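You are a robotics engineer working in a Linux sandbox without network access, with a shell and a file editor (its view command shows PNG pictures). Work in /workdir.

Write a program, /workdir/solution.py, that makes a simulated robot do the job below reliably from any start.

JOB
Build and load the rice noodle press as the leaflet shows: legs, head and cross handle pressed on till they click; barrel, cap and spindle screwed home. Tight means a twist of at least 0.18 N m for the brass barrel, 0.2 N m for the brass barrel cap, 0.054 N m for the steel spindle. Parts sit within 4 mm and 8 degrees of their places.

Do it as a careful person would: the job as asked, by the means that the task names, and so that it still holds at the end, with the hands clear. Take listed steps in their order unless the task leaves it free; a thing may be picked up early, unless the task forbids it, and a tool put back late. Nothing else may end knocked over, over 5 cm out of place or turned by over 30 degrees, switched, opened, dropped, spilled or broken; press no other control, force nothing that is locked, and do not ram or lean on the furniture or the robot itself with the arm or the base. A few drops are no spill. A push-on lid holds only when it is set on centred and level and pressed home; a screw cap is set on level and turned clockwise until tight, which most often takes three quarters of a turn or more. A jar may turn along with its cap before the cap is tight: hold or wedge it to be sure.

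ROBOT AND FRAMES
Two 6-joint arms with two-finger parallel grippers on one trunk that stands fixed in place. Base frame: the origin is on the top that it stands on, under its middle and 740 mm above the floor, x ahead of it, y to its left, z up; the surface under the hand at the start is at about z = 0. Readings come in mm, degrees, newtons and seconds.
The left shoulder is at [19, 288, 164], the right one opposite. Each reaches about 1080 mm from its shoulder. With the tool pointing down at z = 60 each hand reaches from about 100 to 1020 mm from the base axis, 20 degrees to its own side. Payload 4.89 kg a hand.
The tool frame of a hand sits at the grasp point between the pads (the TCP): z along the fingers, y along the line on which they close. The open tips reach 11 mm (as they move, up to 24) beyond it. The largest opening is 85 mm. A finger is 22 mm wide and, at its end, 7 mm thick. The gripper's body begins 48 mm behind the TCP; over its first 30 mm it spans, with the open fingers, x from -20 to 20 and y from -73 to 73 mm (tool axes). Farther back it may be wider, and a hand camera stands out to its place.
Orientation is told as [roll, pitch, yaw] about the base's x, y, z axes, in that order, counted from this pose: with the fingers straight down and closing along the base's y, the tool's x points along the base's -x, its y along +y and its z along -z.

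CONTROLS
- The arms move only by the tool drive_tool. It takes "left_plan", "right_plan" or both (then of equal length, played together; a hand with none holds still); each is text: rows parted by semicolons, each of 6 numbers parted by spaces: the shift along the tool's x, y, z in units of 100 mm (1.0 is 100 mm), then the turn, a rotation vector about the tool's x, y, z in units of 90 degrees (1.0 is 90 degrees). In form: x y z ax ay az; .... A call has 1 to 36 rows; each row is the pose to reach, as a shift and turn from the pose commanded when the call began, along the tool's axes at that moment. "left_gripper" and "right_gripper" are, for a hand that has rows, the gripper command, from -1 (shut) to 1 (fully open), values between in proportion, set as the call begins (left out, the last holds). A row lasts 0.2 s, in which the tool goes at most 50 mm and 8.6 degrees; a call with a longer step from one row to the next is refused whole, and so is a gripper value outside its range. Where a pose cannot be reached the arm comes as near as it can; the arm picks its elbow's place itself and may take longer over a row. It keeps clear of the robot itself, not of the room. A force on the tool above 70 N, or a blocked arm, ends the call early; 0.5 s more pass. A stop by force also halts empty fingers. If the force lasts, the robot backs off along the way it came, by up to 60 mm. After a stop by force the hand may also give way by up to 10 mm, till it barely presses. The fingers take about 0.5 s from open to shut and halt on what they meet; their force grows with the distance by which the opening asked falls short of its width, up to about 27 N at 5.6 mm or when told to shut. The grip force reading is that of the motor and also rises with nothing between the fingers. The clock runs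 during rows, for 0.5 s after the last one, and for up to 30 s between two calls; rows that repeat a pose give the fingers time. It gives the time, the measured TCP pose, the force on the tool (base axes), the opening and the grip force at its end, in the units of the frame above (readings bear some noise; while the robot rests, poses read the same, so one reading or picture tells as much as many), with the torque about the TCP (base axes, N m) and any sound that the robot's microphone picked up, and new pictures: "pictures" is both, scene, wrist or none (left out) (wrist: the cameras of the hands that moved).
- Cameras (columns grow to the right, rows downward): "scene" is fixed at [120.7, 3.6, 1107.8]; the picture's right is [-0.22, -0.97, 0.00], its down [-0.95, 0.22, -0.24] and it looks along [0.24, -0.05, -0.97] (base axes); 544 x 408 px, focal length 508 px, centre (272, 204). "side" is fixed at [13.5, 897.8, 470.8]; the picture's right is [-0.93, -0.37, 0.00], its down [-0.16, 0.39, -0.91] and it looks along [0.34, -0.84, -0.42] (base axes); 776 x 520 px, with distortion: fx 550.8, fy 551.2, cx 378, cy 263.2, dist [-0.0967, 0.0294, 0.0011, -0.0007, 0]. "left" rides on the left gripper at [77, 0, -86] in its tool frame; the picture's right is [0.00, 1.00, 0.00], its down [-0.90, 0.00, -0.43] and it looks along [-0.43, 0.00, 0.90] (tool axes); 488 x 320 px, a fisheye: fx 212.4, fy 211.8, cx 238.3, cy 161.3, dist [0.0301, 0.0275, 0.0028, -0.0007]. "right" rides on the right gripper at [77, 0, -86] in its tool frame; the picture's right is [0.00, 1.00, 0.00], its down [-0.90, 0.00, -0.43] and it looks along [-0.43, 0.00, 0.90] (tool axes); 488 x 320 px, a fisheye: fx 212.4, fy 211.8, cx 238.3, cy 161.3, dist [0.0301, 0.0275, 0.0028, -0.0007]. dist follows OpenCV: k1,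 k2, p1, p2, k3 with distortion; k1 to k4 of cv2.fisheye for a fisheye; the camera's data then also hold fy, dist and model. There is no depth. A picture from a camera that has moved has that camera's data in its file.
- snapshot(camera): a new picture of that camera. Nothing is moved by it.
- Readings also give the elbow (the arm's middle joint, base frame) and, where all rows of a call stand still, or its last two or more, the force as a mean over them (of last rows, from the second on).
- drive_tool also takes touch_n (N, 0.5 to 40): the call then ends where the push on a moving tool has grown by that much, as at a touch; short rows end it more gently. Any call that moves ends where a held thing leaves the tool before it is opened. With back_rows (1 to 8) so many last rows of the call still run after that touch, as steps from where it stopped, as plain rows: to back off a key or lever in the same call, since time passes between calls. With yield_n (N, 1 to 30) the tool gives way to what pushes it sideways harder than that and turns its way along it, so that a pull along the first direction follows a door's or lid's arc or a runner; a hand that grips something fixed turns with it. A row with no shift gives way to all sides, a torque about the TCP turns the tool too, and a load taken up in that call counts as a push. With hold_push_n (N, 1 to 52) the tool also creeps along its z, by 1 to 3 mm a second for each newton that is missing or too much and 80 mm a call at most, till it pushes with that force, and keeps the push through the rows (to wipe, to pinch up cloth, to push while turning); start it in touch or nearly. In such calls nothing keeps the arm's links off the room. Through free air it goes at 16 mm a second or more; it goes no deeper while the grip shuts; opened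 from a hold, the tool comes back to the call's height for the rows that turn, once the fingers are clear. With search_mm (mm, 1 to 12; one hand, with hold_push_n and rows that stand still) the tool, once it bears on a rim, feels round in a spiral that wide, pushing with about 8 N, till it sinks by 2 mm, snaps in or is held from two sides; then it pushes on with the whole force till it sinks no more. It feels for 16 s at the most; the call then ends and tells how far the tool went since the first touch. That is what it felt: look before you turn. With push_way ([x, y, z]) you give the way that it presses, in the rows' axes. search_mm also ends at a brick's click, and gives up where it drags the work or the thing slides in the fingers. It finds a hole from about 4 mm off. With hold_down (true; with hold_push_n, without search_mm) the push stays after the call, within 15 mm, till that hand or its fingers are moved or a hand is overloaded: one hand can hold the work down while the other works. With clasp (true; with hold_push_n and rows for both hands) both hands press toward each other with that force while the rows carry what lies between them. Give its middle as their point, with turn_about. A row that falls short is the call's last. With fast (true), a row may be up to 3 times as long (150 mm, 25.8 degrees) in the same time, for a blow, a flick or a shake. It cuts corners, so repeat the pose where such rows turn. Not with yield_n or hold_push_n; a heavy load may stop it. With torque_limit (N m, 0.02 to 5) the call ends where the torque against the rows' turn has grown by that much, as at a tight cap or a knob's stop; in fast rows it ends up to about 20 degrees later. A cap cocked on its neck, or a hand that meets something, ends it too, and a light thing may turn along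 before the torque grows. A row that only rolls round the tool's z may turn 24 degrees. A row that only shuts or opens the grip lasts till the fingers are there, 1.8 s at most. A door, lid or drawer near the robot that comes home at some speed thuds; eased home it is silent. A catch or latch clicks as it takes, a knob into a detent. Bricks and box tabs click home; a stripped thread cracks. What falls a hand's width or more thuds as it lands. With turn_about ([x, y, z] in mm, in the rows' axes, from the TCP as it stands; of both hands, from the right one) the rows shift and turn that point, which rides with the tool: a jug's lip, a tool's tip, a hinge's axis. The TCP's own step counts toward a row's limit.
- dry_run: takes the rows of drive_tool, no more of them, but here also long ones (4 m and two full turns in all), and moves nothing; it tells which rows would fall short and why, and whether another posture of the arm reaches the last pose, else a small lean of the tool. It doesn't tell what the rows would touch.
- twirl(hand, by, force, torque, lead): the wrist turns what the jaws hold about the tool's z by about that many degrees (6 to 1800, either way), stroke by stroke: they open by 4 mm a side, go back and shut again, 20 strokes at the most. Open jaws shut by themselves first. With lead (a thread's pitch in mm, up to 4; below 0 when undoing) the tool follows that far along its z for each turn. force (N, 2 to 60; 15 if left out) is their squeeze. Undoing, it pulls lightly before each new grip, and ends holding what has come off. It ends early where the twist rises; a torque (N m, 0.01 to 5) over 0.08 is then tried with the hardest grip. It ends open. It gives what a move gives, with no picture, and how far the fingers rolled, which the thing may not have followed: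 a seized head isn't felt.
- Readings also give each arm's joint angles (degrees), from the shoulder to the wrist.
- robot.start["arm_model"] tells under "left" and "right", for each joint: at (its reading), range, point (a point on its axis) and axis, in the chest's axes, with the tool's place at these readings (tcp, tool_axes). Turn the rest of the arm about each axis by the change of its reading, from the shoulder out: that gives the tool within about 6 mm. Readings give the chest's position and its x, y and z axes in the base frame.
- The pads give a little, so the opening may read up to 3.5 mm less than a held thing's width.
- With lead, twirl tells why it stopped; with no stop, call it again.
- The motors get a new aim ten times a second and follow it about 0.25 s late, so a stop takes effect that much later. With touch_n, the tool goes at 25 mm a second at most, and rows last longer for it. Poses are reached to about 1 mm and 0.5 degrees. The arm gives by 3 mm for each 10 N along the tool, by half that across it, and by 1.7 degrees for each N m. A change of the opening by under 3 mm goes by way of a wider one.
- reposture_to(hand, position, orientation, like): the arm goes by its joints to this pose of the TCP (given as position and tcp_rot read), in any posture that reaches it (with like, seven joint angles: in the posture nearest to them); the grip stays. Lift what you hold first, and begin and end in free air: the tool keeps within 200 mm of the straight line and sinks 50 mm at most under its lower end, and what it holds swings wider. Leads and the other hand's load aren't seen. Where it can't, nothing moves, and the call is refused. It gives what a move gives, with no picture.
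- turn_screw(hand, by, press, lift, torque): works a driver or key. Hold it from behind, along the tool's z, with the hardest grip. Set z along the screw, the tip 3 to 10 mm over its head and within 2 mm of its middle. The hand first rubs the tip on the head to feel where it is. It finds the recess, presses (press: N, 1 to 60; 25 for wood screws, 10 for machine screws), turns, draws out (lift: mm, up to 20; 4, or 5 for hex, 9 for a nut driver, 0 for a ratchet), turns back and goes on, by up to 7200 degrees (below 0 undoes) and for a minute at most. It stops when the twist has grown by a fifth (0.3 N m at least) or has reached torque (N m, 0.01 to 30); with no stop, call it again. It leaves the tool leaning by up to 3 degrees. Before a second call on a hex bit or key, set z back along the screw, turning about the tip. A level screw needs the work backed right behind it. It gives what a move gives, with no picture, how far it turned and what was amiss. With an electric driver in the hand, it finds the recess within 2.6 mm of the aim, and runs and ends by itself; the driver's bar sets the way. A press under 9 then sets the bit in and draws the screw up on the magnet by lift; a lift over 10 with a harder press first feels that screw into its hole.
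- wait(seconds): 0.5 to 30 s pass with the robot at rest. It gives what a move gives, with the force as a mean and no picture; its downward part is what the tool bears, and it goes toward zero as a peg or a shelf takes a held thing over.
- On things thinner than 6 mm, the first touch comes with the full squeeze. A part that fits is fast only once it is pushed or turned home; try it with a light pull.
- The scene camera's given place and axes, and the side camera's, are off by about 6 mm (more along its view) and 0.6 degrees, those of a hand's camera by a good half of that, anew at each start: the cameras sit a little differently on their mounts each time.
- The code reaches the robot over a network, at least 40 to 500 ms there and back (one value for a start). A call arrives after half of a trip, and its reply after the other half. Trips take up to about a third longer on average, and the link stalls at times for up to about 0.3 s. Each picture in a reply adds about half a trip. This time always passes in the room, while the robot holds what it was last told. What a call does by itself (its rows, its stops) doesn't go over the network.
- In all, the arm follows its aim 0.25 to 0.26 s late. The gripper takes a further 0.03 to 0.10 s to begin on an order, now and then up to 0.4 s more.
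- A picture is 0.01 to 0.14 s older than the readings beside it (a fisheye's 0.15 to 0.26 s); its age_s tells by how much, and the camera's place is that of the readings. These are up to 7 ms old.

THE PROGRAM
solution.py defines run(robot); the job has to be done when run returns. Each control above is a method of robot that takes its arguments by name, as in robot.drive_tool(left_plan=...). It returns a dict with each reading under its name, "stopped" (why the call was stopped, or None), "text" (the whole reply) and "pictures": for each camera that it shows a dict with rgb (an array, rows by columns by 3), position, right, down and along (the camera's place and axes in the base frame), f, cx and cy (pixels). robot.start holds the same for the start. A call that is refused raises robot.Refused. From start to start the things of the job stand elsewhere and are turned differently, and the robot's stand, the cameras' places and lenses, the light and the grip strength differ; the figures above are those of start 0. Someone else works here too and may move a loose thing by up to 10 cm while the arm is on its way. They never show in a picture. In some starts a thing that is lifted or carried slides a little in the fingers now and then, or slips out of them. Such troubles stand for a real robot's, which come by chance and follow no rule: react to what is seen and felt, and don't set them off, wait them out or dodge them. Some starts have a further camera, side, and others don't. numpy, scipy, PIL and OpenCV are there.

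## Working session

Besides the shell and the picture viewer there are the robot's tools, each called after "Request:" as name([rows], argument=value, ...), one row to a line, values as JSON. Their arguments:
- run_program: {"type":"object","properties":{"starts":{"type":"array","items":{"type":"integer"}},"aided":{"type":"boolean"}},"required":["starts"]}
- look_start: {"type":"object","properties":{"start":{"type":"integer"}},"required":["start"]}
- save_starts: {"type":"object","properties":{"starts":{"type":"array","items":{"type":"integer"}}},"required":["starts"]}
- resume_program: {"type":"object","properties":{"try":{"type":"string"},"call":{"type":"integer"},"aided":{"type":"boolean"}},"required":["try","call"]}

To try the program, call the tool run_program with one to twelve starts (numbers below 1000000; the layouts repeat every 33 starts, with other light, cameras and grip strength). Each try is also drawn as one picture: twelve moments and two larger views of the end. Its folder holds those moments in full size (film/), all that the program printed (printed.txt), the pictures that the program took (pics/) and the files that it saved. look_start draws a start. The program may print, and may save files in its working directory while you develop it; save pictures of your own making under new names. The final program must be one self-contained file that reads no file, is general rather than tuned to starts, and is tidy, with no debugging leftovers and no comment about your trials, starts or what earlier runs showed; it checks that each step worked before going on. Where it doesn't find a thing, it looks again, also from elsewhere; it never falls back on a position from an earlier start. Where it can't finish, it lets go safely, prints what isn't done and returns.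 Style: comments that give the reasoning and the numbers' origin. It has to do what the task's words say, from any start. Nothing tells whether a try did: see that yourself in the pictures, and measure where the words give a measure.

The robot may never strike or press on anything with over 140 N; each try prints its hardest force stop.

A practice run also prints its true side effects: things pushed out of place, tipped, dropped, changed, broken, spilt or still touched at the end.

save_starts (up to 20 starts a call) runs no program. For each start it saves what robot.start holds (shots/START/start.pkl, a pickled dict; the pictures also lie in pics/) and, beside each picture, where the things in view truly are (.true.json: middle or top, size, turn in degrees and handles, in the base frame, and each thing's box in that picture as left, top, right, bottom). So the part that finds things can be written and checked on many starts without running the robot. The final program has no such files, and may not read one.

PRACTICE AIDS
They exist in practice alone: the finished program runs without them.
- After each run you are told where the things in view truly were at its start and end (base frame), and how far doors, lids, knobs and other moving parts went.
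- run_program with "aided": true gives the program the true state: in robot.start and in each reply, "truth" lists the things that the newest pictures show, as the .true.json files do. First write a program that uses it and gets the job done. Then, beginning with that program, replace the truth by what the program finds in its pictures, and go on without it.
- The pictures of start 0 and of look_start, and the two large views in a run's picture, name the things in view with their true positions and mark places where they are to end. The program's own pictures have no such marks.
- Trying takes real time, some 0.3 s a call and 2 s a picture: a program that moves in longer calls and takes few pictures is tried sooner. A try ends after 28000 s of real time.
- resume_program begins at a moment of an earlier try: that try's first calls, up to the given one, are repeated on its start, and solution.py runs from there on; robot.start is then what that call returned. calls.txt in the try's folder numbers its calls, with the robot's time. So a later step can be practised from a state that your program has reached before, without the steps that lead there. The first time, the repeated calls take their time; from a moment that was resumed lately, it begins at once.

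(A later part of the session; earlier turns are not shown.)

View /tmp/a.png

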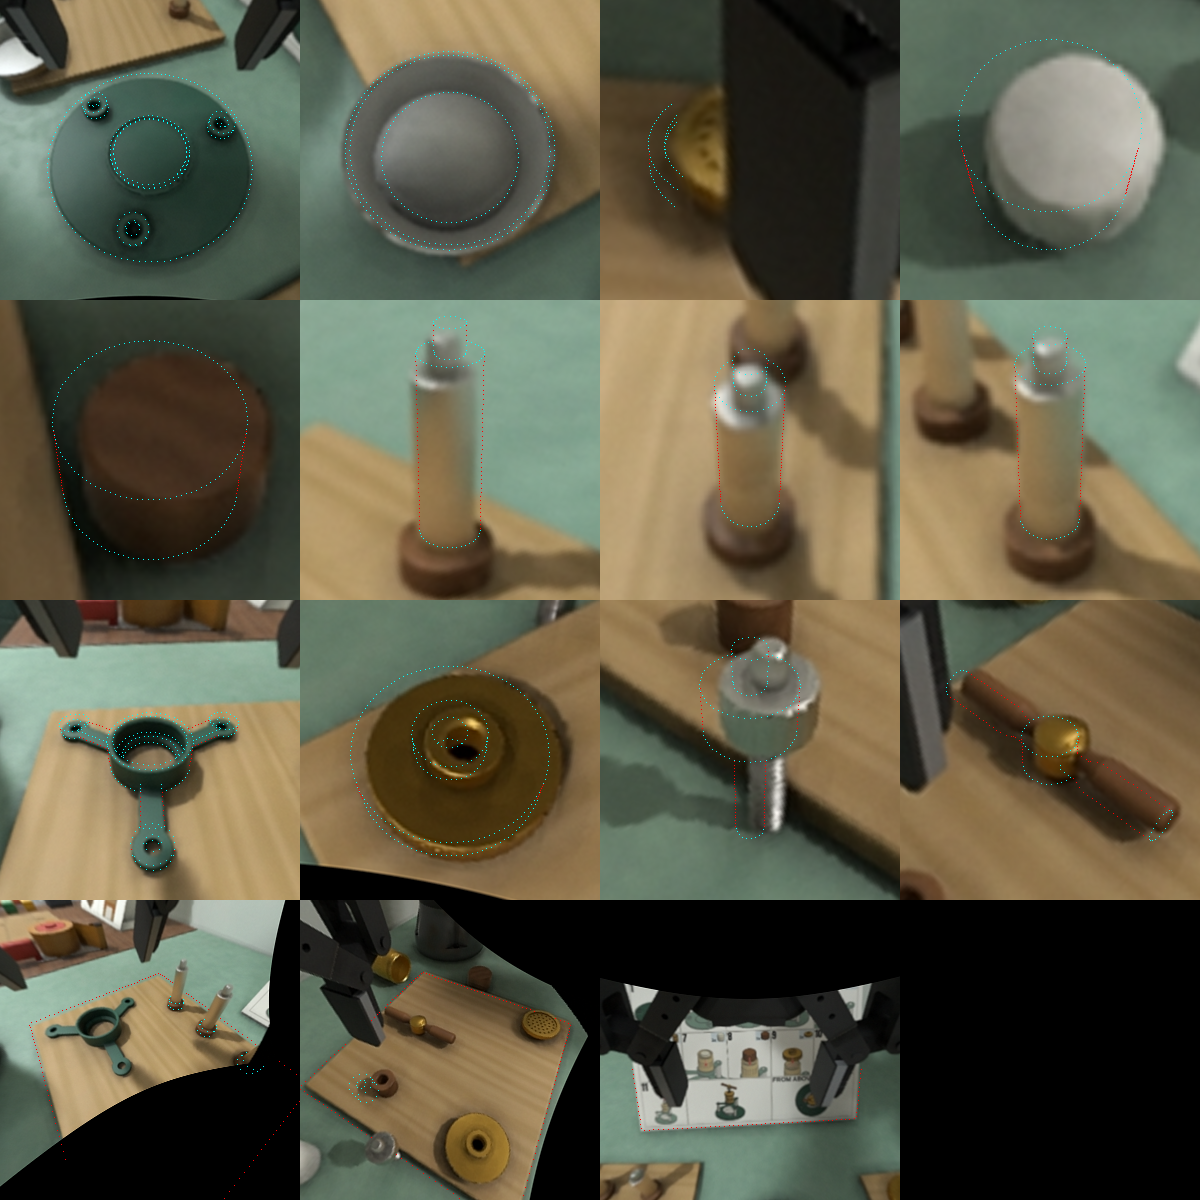

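```bash
cd /workdir && ls -la . src dev && wc -l src/*.py
```

```text
.:
total 68
drwxr-xr-x  8 agent agent  4096 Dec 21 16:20 .
drwxr-xr-x 22 root  root   4096 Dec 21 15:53 ..
drwxr-xr-x  2 agent agent  4096 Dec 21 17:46 dev
drwxr-xr-x  2 agent agent  4096 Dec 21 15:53 pics
drwxr-xr-x 31 agent agent  4096 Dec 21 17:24 runs
drwxr-xr-x 42 agent agent  4096 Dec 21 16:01 shots
-rw-r--r--  1 agent agent 28547 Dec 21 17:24 solution.py
drwxr-xr-x  2 agent agent  4096 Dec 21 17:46 src
drwxr-xr-x  3 agent agent  4096 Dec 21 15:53 start0
-rw-r--r--  1 agent agent   376 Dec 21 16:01 truth.py

dev:
total 64
drwxr-xr-x 2 agent agent 4096 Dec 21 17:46 .
drwxr-xr-x 8 agent agent 4096 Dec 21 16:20 ..
-rw-r--r-- 1 agent agent 1397 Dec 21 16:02 base0.py
-rwxr-xr-x 1 agent agent  344 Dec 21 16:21 build.sh
-rw-r--r-- 1 agent agent 1770 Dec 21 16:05 cam.py
-rw-r--r-- 1 agent agent 2945 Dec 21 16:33 colors.py
-rw-r--r-- 1 agent agent  761 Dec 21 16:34 crops.py
-rw-r--r-- 1 agent agent 2749 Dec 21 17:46 ds.py
-rw-r--r-- 1 agent agent 2741 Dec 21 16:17 kin.py
-rw-r--r-- 1 agent agent 2210 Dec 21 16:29 main_data.py
-rw-r--r-- 1 agent agent 1687 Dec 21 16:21 main_mech1.py
-rw-r--r-- 1 agent agent  433 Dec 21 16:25 main_mech2.py
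-rw-r--r-- 1 agent agent 1672 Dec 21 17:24 main_mech3.py
-rw-r--r-- 1 agent agent  702 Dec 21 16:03 mont.py
-rw-r--r-- 1 agent agent 5631 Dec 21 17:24 pre.py

src:
total 52
drwxr-xr-x 2 agent agent  4096 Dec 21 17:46 .
drwxr-xr-x 8 agent agent  4096 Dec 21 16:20 ..
-rw-r--r-- 1 agent agent  7356 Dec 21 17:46 s1_geometry.py
-rw-r--r-- 1 agent agent 11230 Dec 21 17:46 s2_shapes.py
-rw-r--r-- 1 agent agent  6509 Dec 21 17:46 s3_vision.py
-rw-r--r-- 1 agent agent 13548 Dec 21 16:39 s4_motion.py
  200 src/s1_geometry.py
  206 src/s2_shapes.py
  136 src/s3_vision.py
  274 src/s4_motion.py
  816 total
```

```bash
cd /workdir && cat src/s1_geometry.py src/s2_shapes.py
```

```text
"""Builds and loads the rice noodle press in the order of its leaflet.

Lengths are mm, angles degrees, poses 4 x 4 matrices in the base frame. The parts are found and
measured with the two hand cameras, since the fixed cameras may stand anywhere.
"""
import itertools

import cv2
import numpy as np
from scipy import ndimage
from scipy.spatial.transform import Rotation

X, Y, Z = np.eye(3)
SIDES = ("left", "right")


class Trouble(Exception):
    """A step has not worked; the text tells how."""


# ---------------------------------------------------------------------------------- geometry

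def unit(v):
    return v / (np.linalg.norm(v, axis=-1, keepdims=True) + 1e-12)


def dot(a, b):
    return (a * b).sum(-1)


def shift(*v):
    pose = np.eye(4)
    pose[:3, 3] = v[0] if len(v) == 1 else v
    return pose


def turn(vector):
    pose = np.eye(4)
    pose[:3, :3] = Rotation.from_rotvec(vector, degrees=True).as_matrix()
    return pose


def turn_of(pose):
    return Rotation.from_matrix(pose[:3, :3]).as_rotvec(degrees=True)


def inverse(pose):
    out = np.eye(4)
    out[:3, :3] = pose[:3, :3].T
    out[:3, 3] = -pose[:3, :3].T @ pose[:3, 3]
    return out


def apply(pose, points):
    return np.asarray(points, float) @ pose[:3, :3].T + pose[:3, 3]


def angle_between(a, b):
    return np.degrees(np.arccos(np.clip(unit(a) @ unit(b), -1, 1)))


def tilt_of(pose):
    return angle_between(pose[:3, 2], Z)


def yaw_of(pose):
    return np.degrees(np.arctan2(pose[1, 0], pose[0, 0]))


def wrap(angle, period=360.0):
    return (angle + period / 2) % period - period / 2


def heading(angle):
    angle = np.radians(angle)
    return np.stack([np.cos(angle), np.sin(angle), 0 * angle], -1)


def gap(a, b):
    return np.linalg.norm(a[:3, 3] - b[:3, 3])


def blend(a, b, share):
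    pose = a @ turn(turn_of(inverse(a) @ b) * share)
    pose[:3, 3] = a[:3, 3] + (b[:3, 3] - a[:3, 3]) * share
    return pose


DOWN = turn(180 * Y)  # the tool's axes at roll, pitch and yaw 0


def tool_pose(position, roll=0.0, pitch=0.0, yaw=0.0):
    return shift(position) @ turn(yaw * Z) @ turn(pitch * Y) @ turn(roll * X) @ DOWN


# ---------------------------------------------------------------------------------- the arms

# The right arm's chain as start["arm_model"] gives it; the left arm is its mirror image.
SHOULDER = np.array([60.0, -420.0, 164.0])
UPPER_ARM, FOREARM, OFFSET, WRIST, TOOL = 425.0, 392.0, 134.0, 100.0, 242.0
MIRROR = {"right": np.ones(3), "left": np.array([1.0, -1.0, 1.0])}
# Joint ranges less a few degrees. The elbow stops at 156, as dry_run refuses 159, and at 12 and
# the second wrist joint at 25 and 155 to stay off the poses where the arm could flip.
JOINT_LOW = np.array([-165.0, -90.0, 12.0, -60.0, 25.0, -170.0])
JOINT_HIGH = np.array([165.0, 108.0, 156.0, 267.0, 155.0, 170.0])


def chain(side, joints):
    """Tool poses and link capsules (start, end, radius) for rows of six joint angles."""
    swing, lift, bend, pitch, yaw, roll = np.radians(np.atleast_2d(joints)).T[:, :, None]
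    ahead = np.cos(swing) * X + np.sin(swing) * Y
    aside = np.cos(swing) * Y - np.sin(swing) * X

    def leaning(angle):
        return np.sin(angle) * ahead + np.cos(angle) * Z

    shoulder = SHOULDER + 0 * ahead
    elbow = shoulder + UPPER_ARM * leaning(lift)
    wrist = elbow + FOREARM * leaning(lift + bend)
    link = leaning(lift + bend - pitch + np.pi / 2)
    centre = wrist + OFFSET * aside + WRIST * link
    z = aside * np.cos(yaw) - leaning(lift + bend - pitch) * np.sin(yaw)
    x = -link * np.cos(roll) - np.cross(z, link) * np.sin(roll)
    flip = MIRROR[side]
    tool = np.zeros((len(z), 4, 4))
    tool[:, :3, 0], tool[:, :3, 2], tool[:, :3, 3] = x * flip, z * flip, (centre + TOOL * z) * flip
    tool[:, :3, 1], tool[:, 3, 3] = np.cross(tool[:, :3, 2], tool[:, :3, 0]), 1
    links = [  # the housings and tubes of this kind of arm, from the foot to the flange
        (shoulder - 150 * Z, shoulder - 140 * Z, 76), (shoulder - 100 * Z, shoulder + 20 * Z, 60),
        (shoulder + 38 * aside, shoulder + 158 * aside, 60),
        (shoulder + 138 * aside, elbow + 138 * aside, 52),
        (elbow + 5 * aside, elbow + 147 * aside, 60), (elbow + 7 * aside, wrist + 7 * aside, 40),
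        (wrist - 13 * aside, wrist + OFFSET * aside, 42),
        (wrist + OFFSET * aside - 10 * link, centre + 10 * link, 42),
        (centre - 20 * z, centre + 130 * z, 42)]
    return tool, [(a * flip, b * flip, radius) for a, b, radius in links]


def solve_arm(side, pose):
    """Joint angles for a tool pose in the posture that the arms start in, or None."""
    x, z, tcp = (pose[:3, k] * MIRROR[side] for k in (0, 2, 3))
    centre = tcp - TOOL * z - SHOULDER
    reach = np.hypot(centre[0], centre[1])
    if reach < OFFSET + 10:
        return None
    swing = np.degrees(np.arctan2(centre[1], centre[0]) - np.arcsin(OFFSET / reach))
    ahead, aside = heading(swing), heading(swing + 90)
    lean = np.arctan2(-z @ ahead, -z[2])
    link = ahead * np.cos(lean) - Z * np.sin(lean)
    out, up = (centre - WRIST * link) @ ahead, (centre - WRIST * link)[2]
    cosine = (out ** 2 + up ** 2 - UPPER_ARM ** 2 - FOREARM ** 2) / (2 * UPPER_ARM * FOREARM)
    if abs(cosine) > 1:
        return None
    bend = np.arccos(cosine)
    lift = np.arctan2(out, up) - np.arctan2(FOREARM * np.sin(bend), UPPER_ARM + FOREARM * cosine)
    roll = np.arctan2(x @ np.cross(link, z), -x @ link)
    joints = np.r_[swing, np.degrees([lift, bend, lift + bend - lean, np.arccos(z @ aside), roll])]
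    return joints if np.all((joints >= JOINT_LOW) & (joints <= JOINT_HIGH)) else None


FULL_OPEN = 85.0


def tip_reach(opening):
    """How far the finger tips lie beyond the TCP: 11 mm open, 24 mm shut, on 57 mm links."""
    return np.sqrt(57.0 ** 2 - (opening / 2 - 5) ** 2) - 32.5


def hand_spheres(opening):
    """The gripper and its camera as spheres (x, y, z, radius) in the tool frame."""
    tip, half = tip_reach(opening), opening / 2
    spheres = [(0, 0, -100, 40), (80, 0, -100, 21), (55, 0, -115, 12)]
    for sign in (-1, 1):
        spheres += [(x, sign * (half + 3.5), tip - back, 3.5)
                    for x in (-7.5, 0, 7.5) for back in (3.5, 10, 17, 24, 31)]
        spheres += [(x, sign * (half + 8), tip - 40, 9) for x in (-5, 5)]
        spheres += [(x, sign * (half + 12), tip - 54, 14) for x in (-5, 5)]
        spheres += [(0, sign * (0.6 * half + 28), tip - 72, 20), (0, sign * 22, -72, 24)]
    return np.array(spheres, float)


def link_spheres(links):
    """Capsules as rows of spheres: centres (poses, spheres, 3) and radii."""
    centres, radii = [], []
    for start, end, radius in links:
        count = int(np.linalg.norm(end[0] - start[0]) / radius) + 2
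        centres.append(start[:, None] + (end - start)[:, None] * np.linspace(0, 1, count)[:, None])
        radii += [radius] * count
    return np.concatenate(centres, 1), np.array(radii, float)


def capsule_distance(points, start, end, radius):
    run, offset = end - start, points - start
    share = np.clip((offset * run).sum(-1) / ((run * run).sum(-1) + 1e-9), 0, 1)
    return np.linalg.norm(offset - share[..., None] * run, axis=-1) - radius


def box_distance(points, low, high):
    over = np.maximum(low - points, points - high)
    return np.linalg.norm(np.maximum(over, 0), axis=-1) + np.minimum(over.max(-1), 0)


# ---------------------------------------------------------------------------------- shapes

class Lathe:
    """A turned body; its profile (radius, height) runs from the foot outward, up and back in."""

    def __init__(self, colour, profile, pose=np.eye(4), bevel=0.5):
        self.colour, self.pose, self.back, self.bevel = colour, pose, inverse(pose), bevel
        corners = np.array(profile, float)
        runs = np.roll(corners, -1, 0) - corners
        normals = unit(runs[:, ::-1] * (1, -1))
        off_axis = corners[:, 0] > 0
        faces = off_axis | np.roll(off_axis, -1)
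        self.starts, self.runs, self.normals = corners[faces], runs[faces], normals[faces]
        self.corners, self.after = corners[off_axis], normals[off_axis]
        self.before = np.roll(normals, 1, 0)[off_axis]
        radius = corners[:, 0].max()
        self.low = np.array([-radius, -radius, corners[:, 1].min()])
        self.high = np.array([radius, radius, corners[:, 1].max()])

    def distance(self, points):
        flat = np.stack([np.hypot(points[:, 0], points[:, 1]), points[:, 2]], -1)
        offset = flat[:, None] - self.starts
        share = np.clip((offset * self.runs).sum(-1) / (self.runs ** 2).sum(-1), 0, 1)
        distance = np.linalg.norm(offset - share[..., None] * self.runs, axis=-1).min(1)
        level = offset[..., 1] / np.where(self.runs[:, 1] == 0, 1e-9, self.runs[:, 1])
        crossed = (level >= 0) & (level < 1) & (offset[..., 0] < level * self.runs[:, 0])
        return np.where(crossed.sum(1) % 2, -distance, distance)

    def first_hit(self, eye, rays):
        """Where each ray eye + t * ray first meets a face, as t."""
        (r0, z0), (dr, dz) = self.starts.T, self.runs.T
        flat = dz == 0
        slope = dr / np.where(flat, 1, dz)
        near, grow = r0 + slope * (eye[2] - z0), slope * rays[:, 2:]
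        a = (rays[:, :2] ** 2).sum(1, keepdims=True) - grow ** 2 + 1e-9
        b = rays[:, :2] @ eye[:2, None] - near * grow
        square = b * b - a * (eye[:2] @ eye[:2] - near ** 2)
        first = np.full(a.shape, np.inf)
        for sign in (-1, 1):
            t = np.where(flat, (z0 - eye[2]) / (rays[:, 2:] + 1e-9),
                         (sign * np.sqrt(np.abs(square)) - b) / a)
            radius = np.hypot(eye[0] + t * rays[:, :1], eye[1] + t * rays[:, 1:2])
            share = np.where(flat, radius - r0, eye[2] + t * rays[:, 2:] - z0) / np.where(flat, dr, dz)
            met = (flat | (square > 0)) & (share >= 0) & (share <= 1) & (t > 0)
            first = np.where(met, np.minimum(first, t), first)
        return first.min(1)

    def edges(self, eye, step):
        """Rows of point, tangent and the normals of the two faces: rims and silhouettes."""
        rows = []
        for (r, z), before, after in zip(self.corners, self.before, self.after):
            out = heading(np.linspace(0, 360, max(8, int(2 * np.pi * r / step)), endpoint=False))
            rows.append([r * out + z * Z, np.cross(Z, out),
                         before[0] * out + before[1] * Z, after[0] * out + after[1] * Z])
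        for start, run, normal in zip(self.starts, self.runs, self.normals):
            length = np.hypot(*run)
            facing = normal @ (start - (0, eye[2])) / (normal[0] * np.hypot(*eye[:2]) + 1e-9)
            if abs(facing) < 1 and normal[0] > 0 and length > 1.5 * step:
                count = int(length / step)
                r, z = (start + (np.arange(count)[:, None] + 0.5) / count * run).T[:, :, None]
                for sign in (-1, 1):
                    angle = np.degrees(np.arctan2(eye[1], eye[0]) + sign * np.arccos(facing))
                    out = heading(np.full(count, angle))
                    face = normal[0] * out + normal[1] * Z
                    rows.append([r * out + z * Z, (run[0] * out + run[1] * Z) / length, face, face])
        return np.concatenate(rows, 1)


class Block:
    def __init__(self, colour, low, high, pose=np.eye(4), bevel=0.5):
        self.colour, self.pose, self.back, self.bevel = colour, pose, inverse(pose), bevel
        self.low, self.high = np.array(low, float), np.array(high, float)

    def distance(self, points):
        return box_distance(points, self.low, self.high)

    def first_hit(self, eye, rays):
        ends = np.array([self.low - eye, self.high - eye])[:, None] / (rays + 1e-9)
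        enter, leave = ends.min(0).max(1), ends.max(0).min(1)
        return np.where((enter < leave) & (enter > 0), enter, np.inf)

    def edges(self, eye, step):
        rows, middle, half = [], (self.low + self.high) / 2, (self.high - self.low) / 2
        for k, one, two in itertools.product(range(3), (-1, 1), (-1, 1)):
            along, first, second = np.roll(np.eye(3), -k, 0)
            count = int(2 * half[k] / step) + 1
            spread = (2 * np.arange(count)[:, None] + 1) / count - 1
            points = middle + half * (spread * along + one * first + two * second)
            rows.append(np.broadcast_arrays(points, one * two * along, one * first, two * second))
        return np.concatenate(rows, 1)


def rod(colour, radius, low, high, pose=np.eye(4), bevel=0.5):
    return Lathe(colour, [(0, low), (radius, low), (radius, high), (0, high)], pose, bevel)


def tube(colour, inner, outer, low, high, pose=np.eye(4), bevel=0.5):
    return Lathe(colour, [(inner, low), (outer, low), (outer, high), (inner, high)], pose, bevel)


# The kit's parts, measured in hand-camera pictures and with the fingers. Each has its origin in
# the middle of its foot and z upward as it stands in the finished press.
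LEG_CIRCLE = 72.0
SPOKES = [turn(angle * Z) for angle in (0, 120, 240)]
SOCKETS = [spoke @ shift(LEG_CIRCLE, 0, 0) for spoke in SPOKES]
HOLDERS = [shift(90, y, 0) for y in (-90, -20, 50)]
LEAFLET_SLOPE = 63.0
SHAPES = {
    "base": [Lathe("green", [(0, 0), (94, 0), (94, 10), (37, 10), (37, 12), (34, 12), (34, 10),
                             (0, 10)])]
    + [tube("green", 5.5, 12, 10, 21, socket) for socket in SOCKETS],
    "leg": [Lathe("steel", [(0, 0), (4.5, 0), (4.5, 10), (8.5, 10), (8.5, 64), (4, 64), (4, 72),
                            (0, 72)])],
    "dish": [Lathe("steel", [(0, 0), (33, 0), (45.5, 18), (43.5, 18), (32, 2), (0, 2)])],
    "head": [Lathe("green", [(21, 0), (30.3, 0), (30.3, 23), (26, 23), (26, 7), (21, 7)])]
    + [tube("green", 5, 12, 3, 10, socket) for socket in SOCKETS]
    + [Block("green", (29, -7, 3), (63, 7, 10), spoke) for spoke in SPOKES],
    "disc": [Lathe("brass", [(0, 0), (25, 0), (25, 6), (21, 6), (21, 4), (0, 4)])],
    "barrel": [tube("brass", 21.5, 25.2, 0, 68)],
    "dough": [rod("dough", 18.2, 0, 34, bevel=4)],
    "piston": [rod("brown", 20.3, 0, 26, bevel=1)],
    "cap": [Lathe("brass", [(26, 0), (30, 0), (30, 13), (11, 13), (11, 22), (5, 22), (5, 9),
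                            (26, 9)])],
    "spindle": [Lathe("steel", [(0, 0), (4, 0), (4, 40), (11.4, 40), (11.4, 54), (4, 54), (4, 64),
                                (0, 64)])],
    "handle": [Lathe("brass", [(4.5, 0), (11, 0), (11, 16), (0, 16), (0, 10), (4.5, 10)], bevel=1.5)]
    + [Lathe("brown", [(0, 10), (4.5, 10), (4.5, 17), (6.5, 22), (6.5, 55), (0, 55)],
             shift(0, 0, 9) @ turn(way * Y), 2) for way in (-90, 90)],
    "left board": [Block("board", (-130, -150, 0), (130, 150, 12))]
    + [tube("brown", 5, 12, 12, 24, holder) for holder in HOLDERS],
    "right board": [Block("board", (-130, -130, 0), (130, 130, 12)),
                    rod("brown", 15, 12, 20, shift(-90, 90, 0)),
                    rod("brown", 4, 12, 19, shift(-5, -55, 0)),
                    tube("brown", 5, 12, 12, 34, shift(95, -55, 0))],
    "leaflet": [Block("paper", (0, -210, -2), (297, 210, 0), turn(-LEAFLET_SLOPE * Y), 0)],
}


class Thing:
    """A part of the kit, a board or the leaflet, at the pose where it was last seen."""

    def __init__(self, kind, pose):
        self.kind, self.pose, self.solids = kind, pose, SHAPES[kind]
        corners = np.vstack([apply(s.pose, list(itertools.product(*zip(s.low, s.high))))
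                             for s in self.solids])
        self.low, self.high = corners.min(0), corners.max(0)
        self.radius = np.linalg.norm(self.high - self.low) / 2
        self.score = 0.0

    @property
    def centre(self):
        round_part = self.kind not in ("leaflet", "left board", "right board")
        return apply(self.pose, (self.low + self.high) / 2 * (Z if round_part else 1))

    def distance(self, points, exact_within=30.0):
        """Signed distance from the surface; farther out, that from the bounding box."""
        local = apply(inverse(self.pose), points)
        distance = box_distance(local, self.low, self.high)
        near = distance < exact_within
        if near.any():
            distance[near] = np.min([s.distance(apply(s.back, local[near])) for s in self.solids], 0)
        return distance

    def first_hit(self, eye, rays):
        first = np.full(len(rays), np.inf)
        for solid in self.solids:
            back = solid.back @ inverse(self.pose)
            start, turned = apply(back, eye), rays @ back[:3, :3].T
            middle = (solid.low + solid.high) / 2 - start
            near = np.linalg.norm(np.cross(unit(turned), middle), axis=1) \
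                < np.linalg.norm(solid.high - solid.low) / 2
            if near.any():
                first[near] = np.minimum(first[near], solid.first_hit(start, turned[near]))
        return first

    def outline(self, eye, step):
        """The edges seen from the eye: points, outward directions square to the line of sight,
        tangents, whether each borders on the background, and the colour class inside."""
        rows, bevels, colours = [], [], []
        for solid in self.solids:
            pose = self.pose @ solid.pose
            edges = solid.edges(apply(inverse(pose), eye), step) @ pose[:3, :3].T
            edges[0] += pose[:3, 3]
            rows.append(edges)
            bevels += [solid.bevel] * edges.shape[1]
            colours += [CLASSES.index(solid.colour)] * edges.shape[1]
        points, tangents, first, second = np.concatenate(rows, 1)
        sight = unit(eye - points)
        facing = np.array([dot(first, sight), dot(second, sight)])
        between = unit(first + second)
        out = np.cross(sight, tangents)
        across = np.linalg.norm(out, axis=1) > 0.2
        out = unit(out) * np.where(dot(out, between) < 0, -1, 1)[:, None]
        convex = dot(np.cross(first, second), tangents) > -1e-6
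        contour = convex & (facing.min(0) < 1e-3)
        # An edge is rounded off; what shows of it is its silhouette, or the middle of the bend.
        rounded = np.where(contour[:, None], out, between) \
            - (first + second) / (1 + dot(first, second))[:, None]
        probes = points + 0.4 * between + 0.6 * sight
        points = points + (np.array(bevels) * convex)[:, None] * rounded
        keep = across & (facing.max(0) > -1e-3) & (contour | (dot(first, second) < 0.9))
        keep[keep] = self.first_hit(eye, probes[keep] - eye) > 1
        border = contour[keep] & np.isinf(self.first_hit(eye, (probes + 2 * out)[keep] - eye))
        return points[keep], out[keep], tangents[keep], border, np.array(colours)[keep]
```

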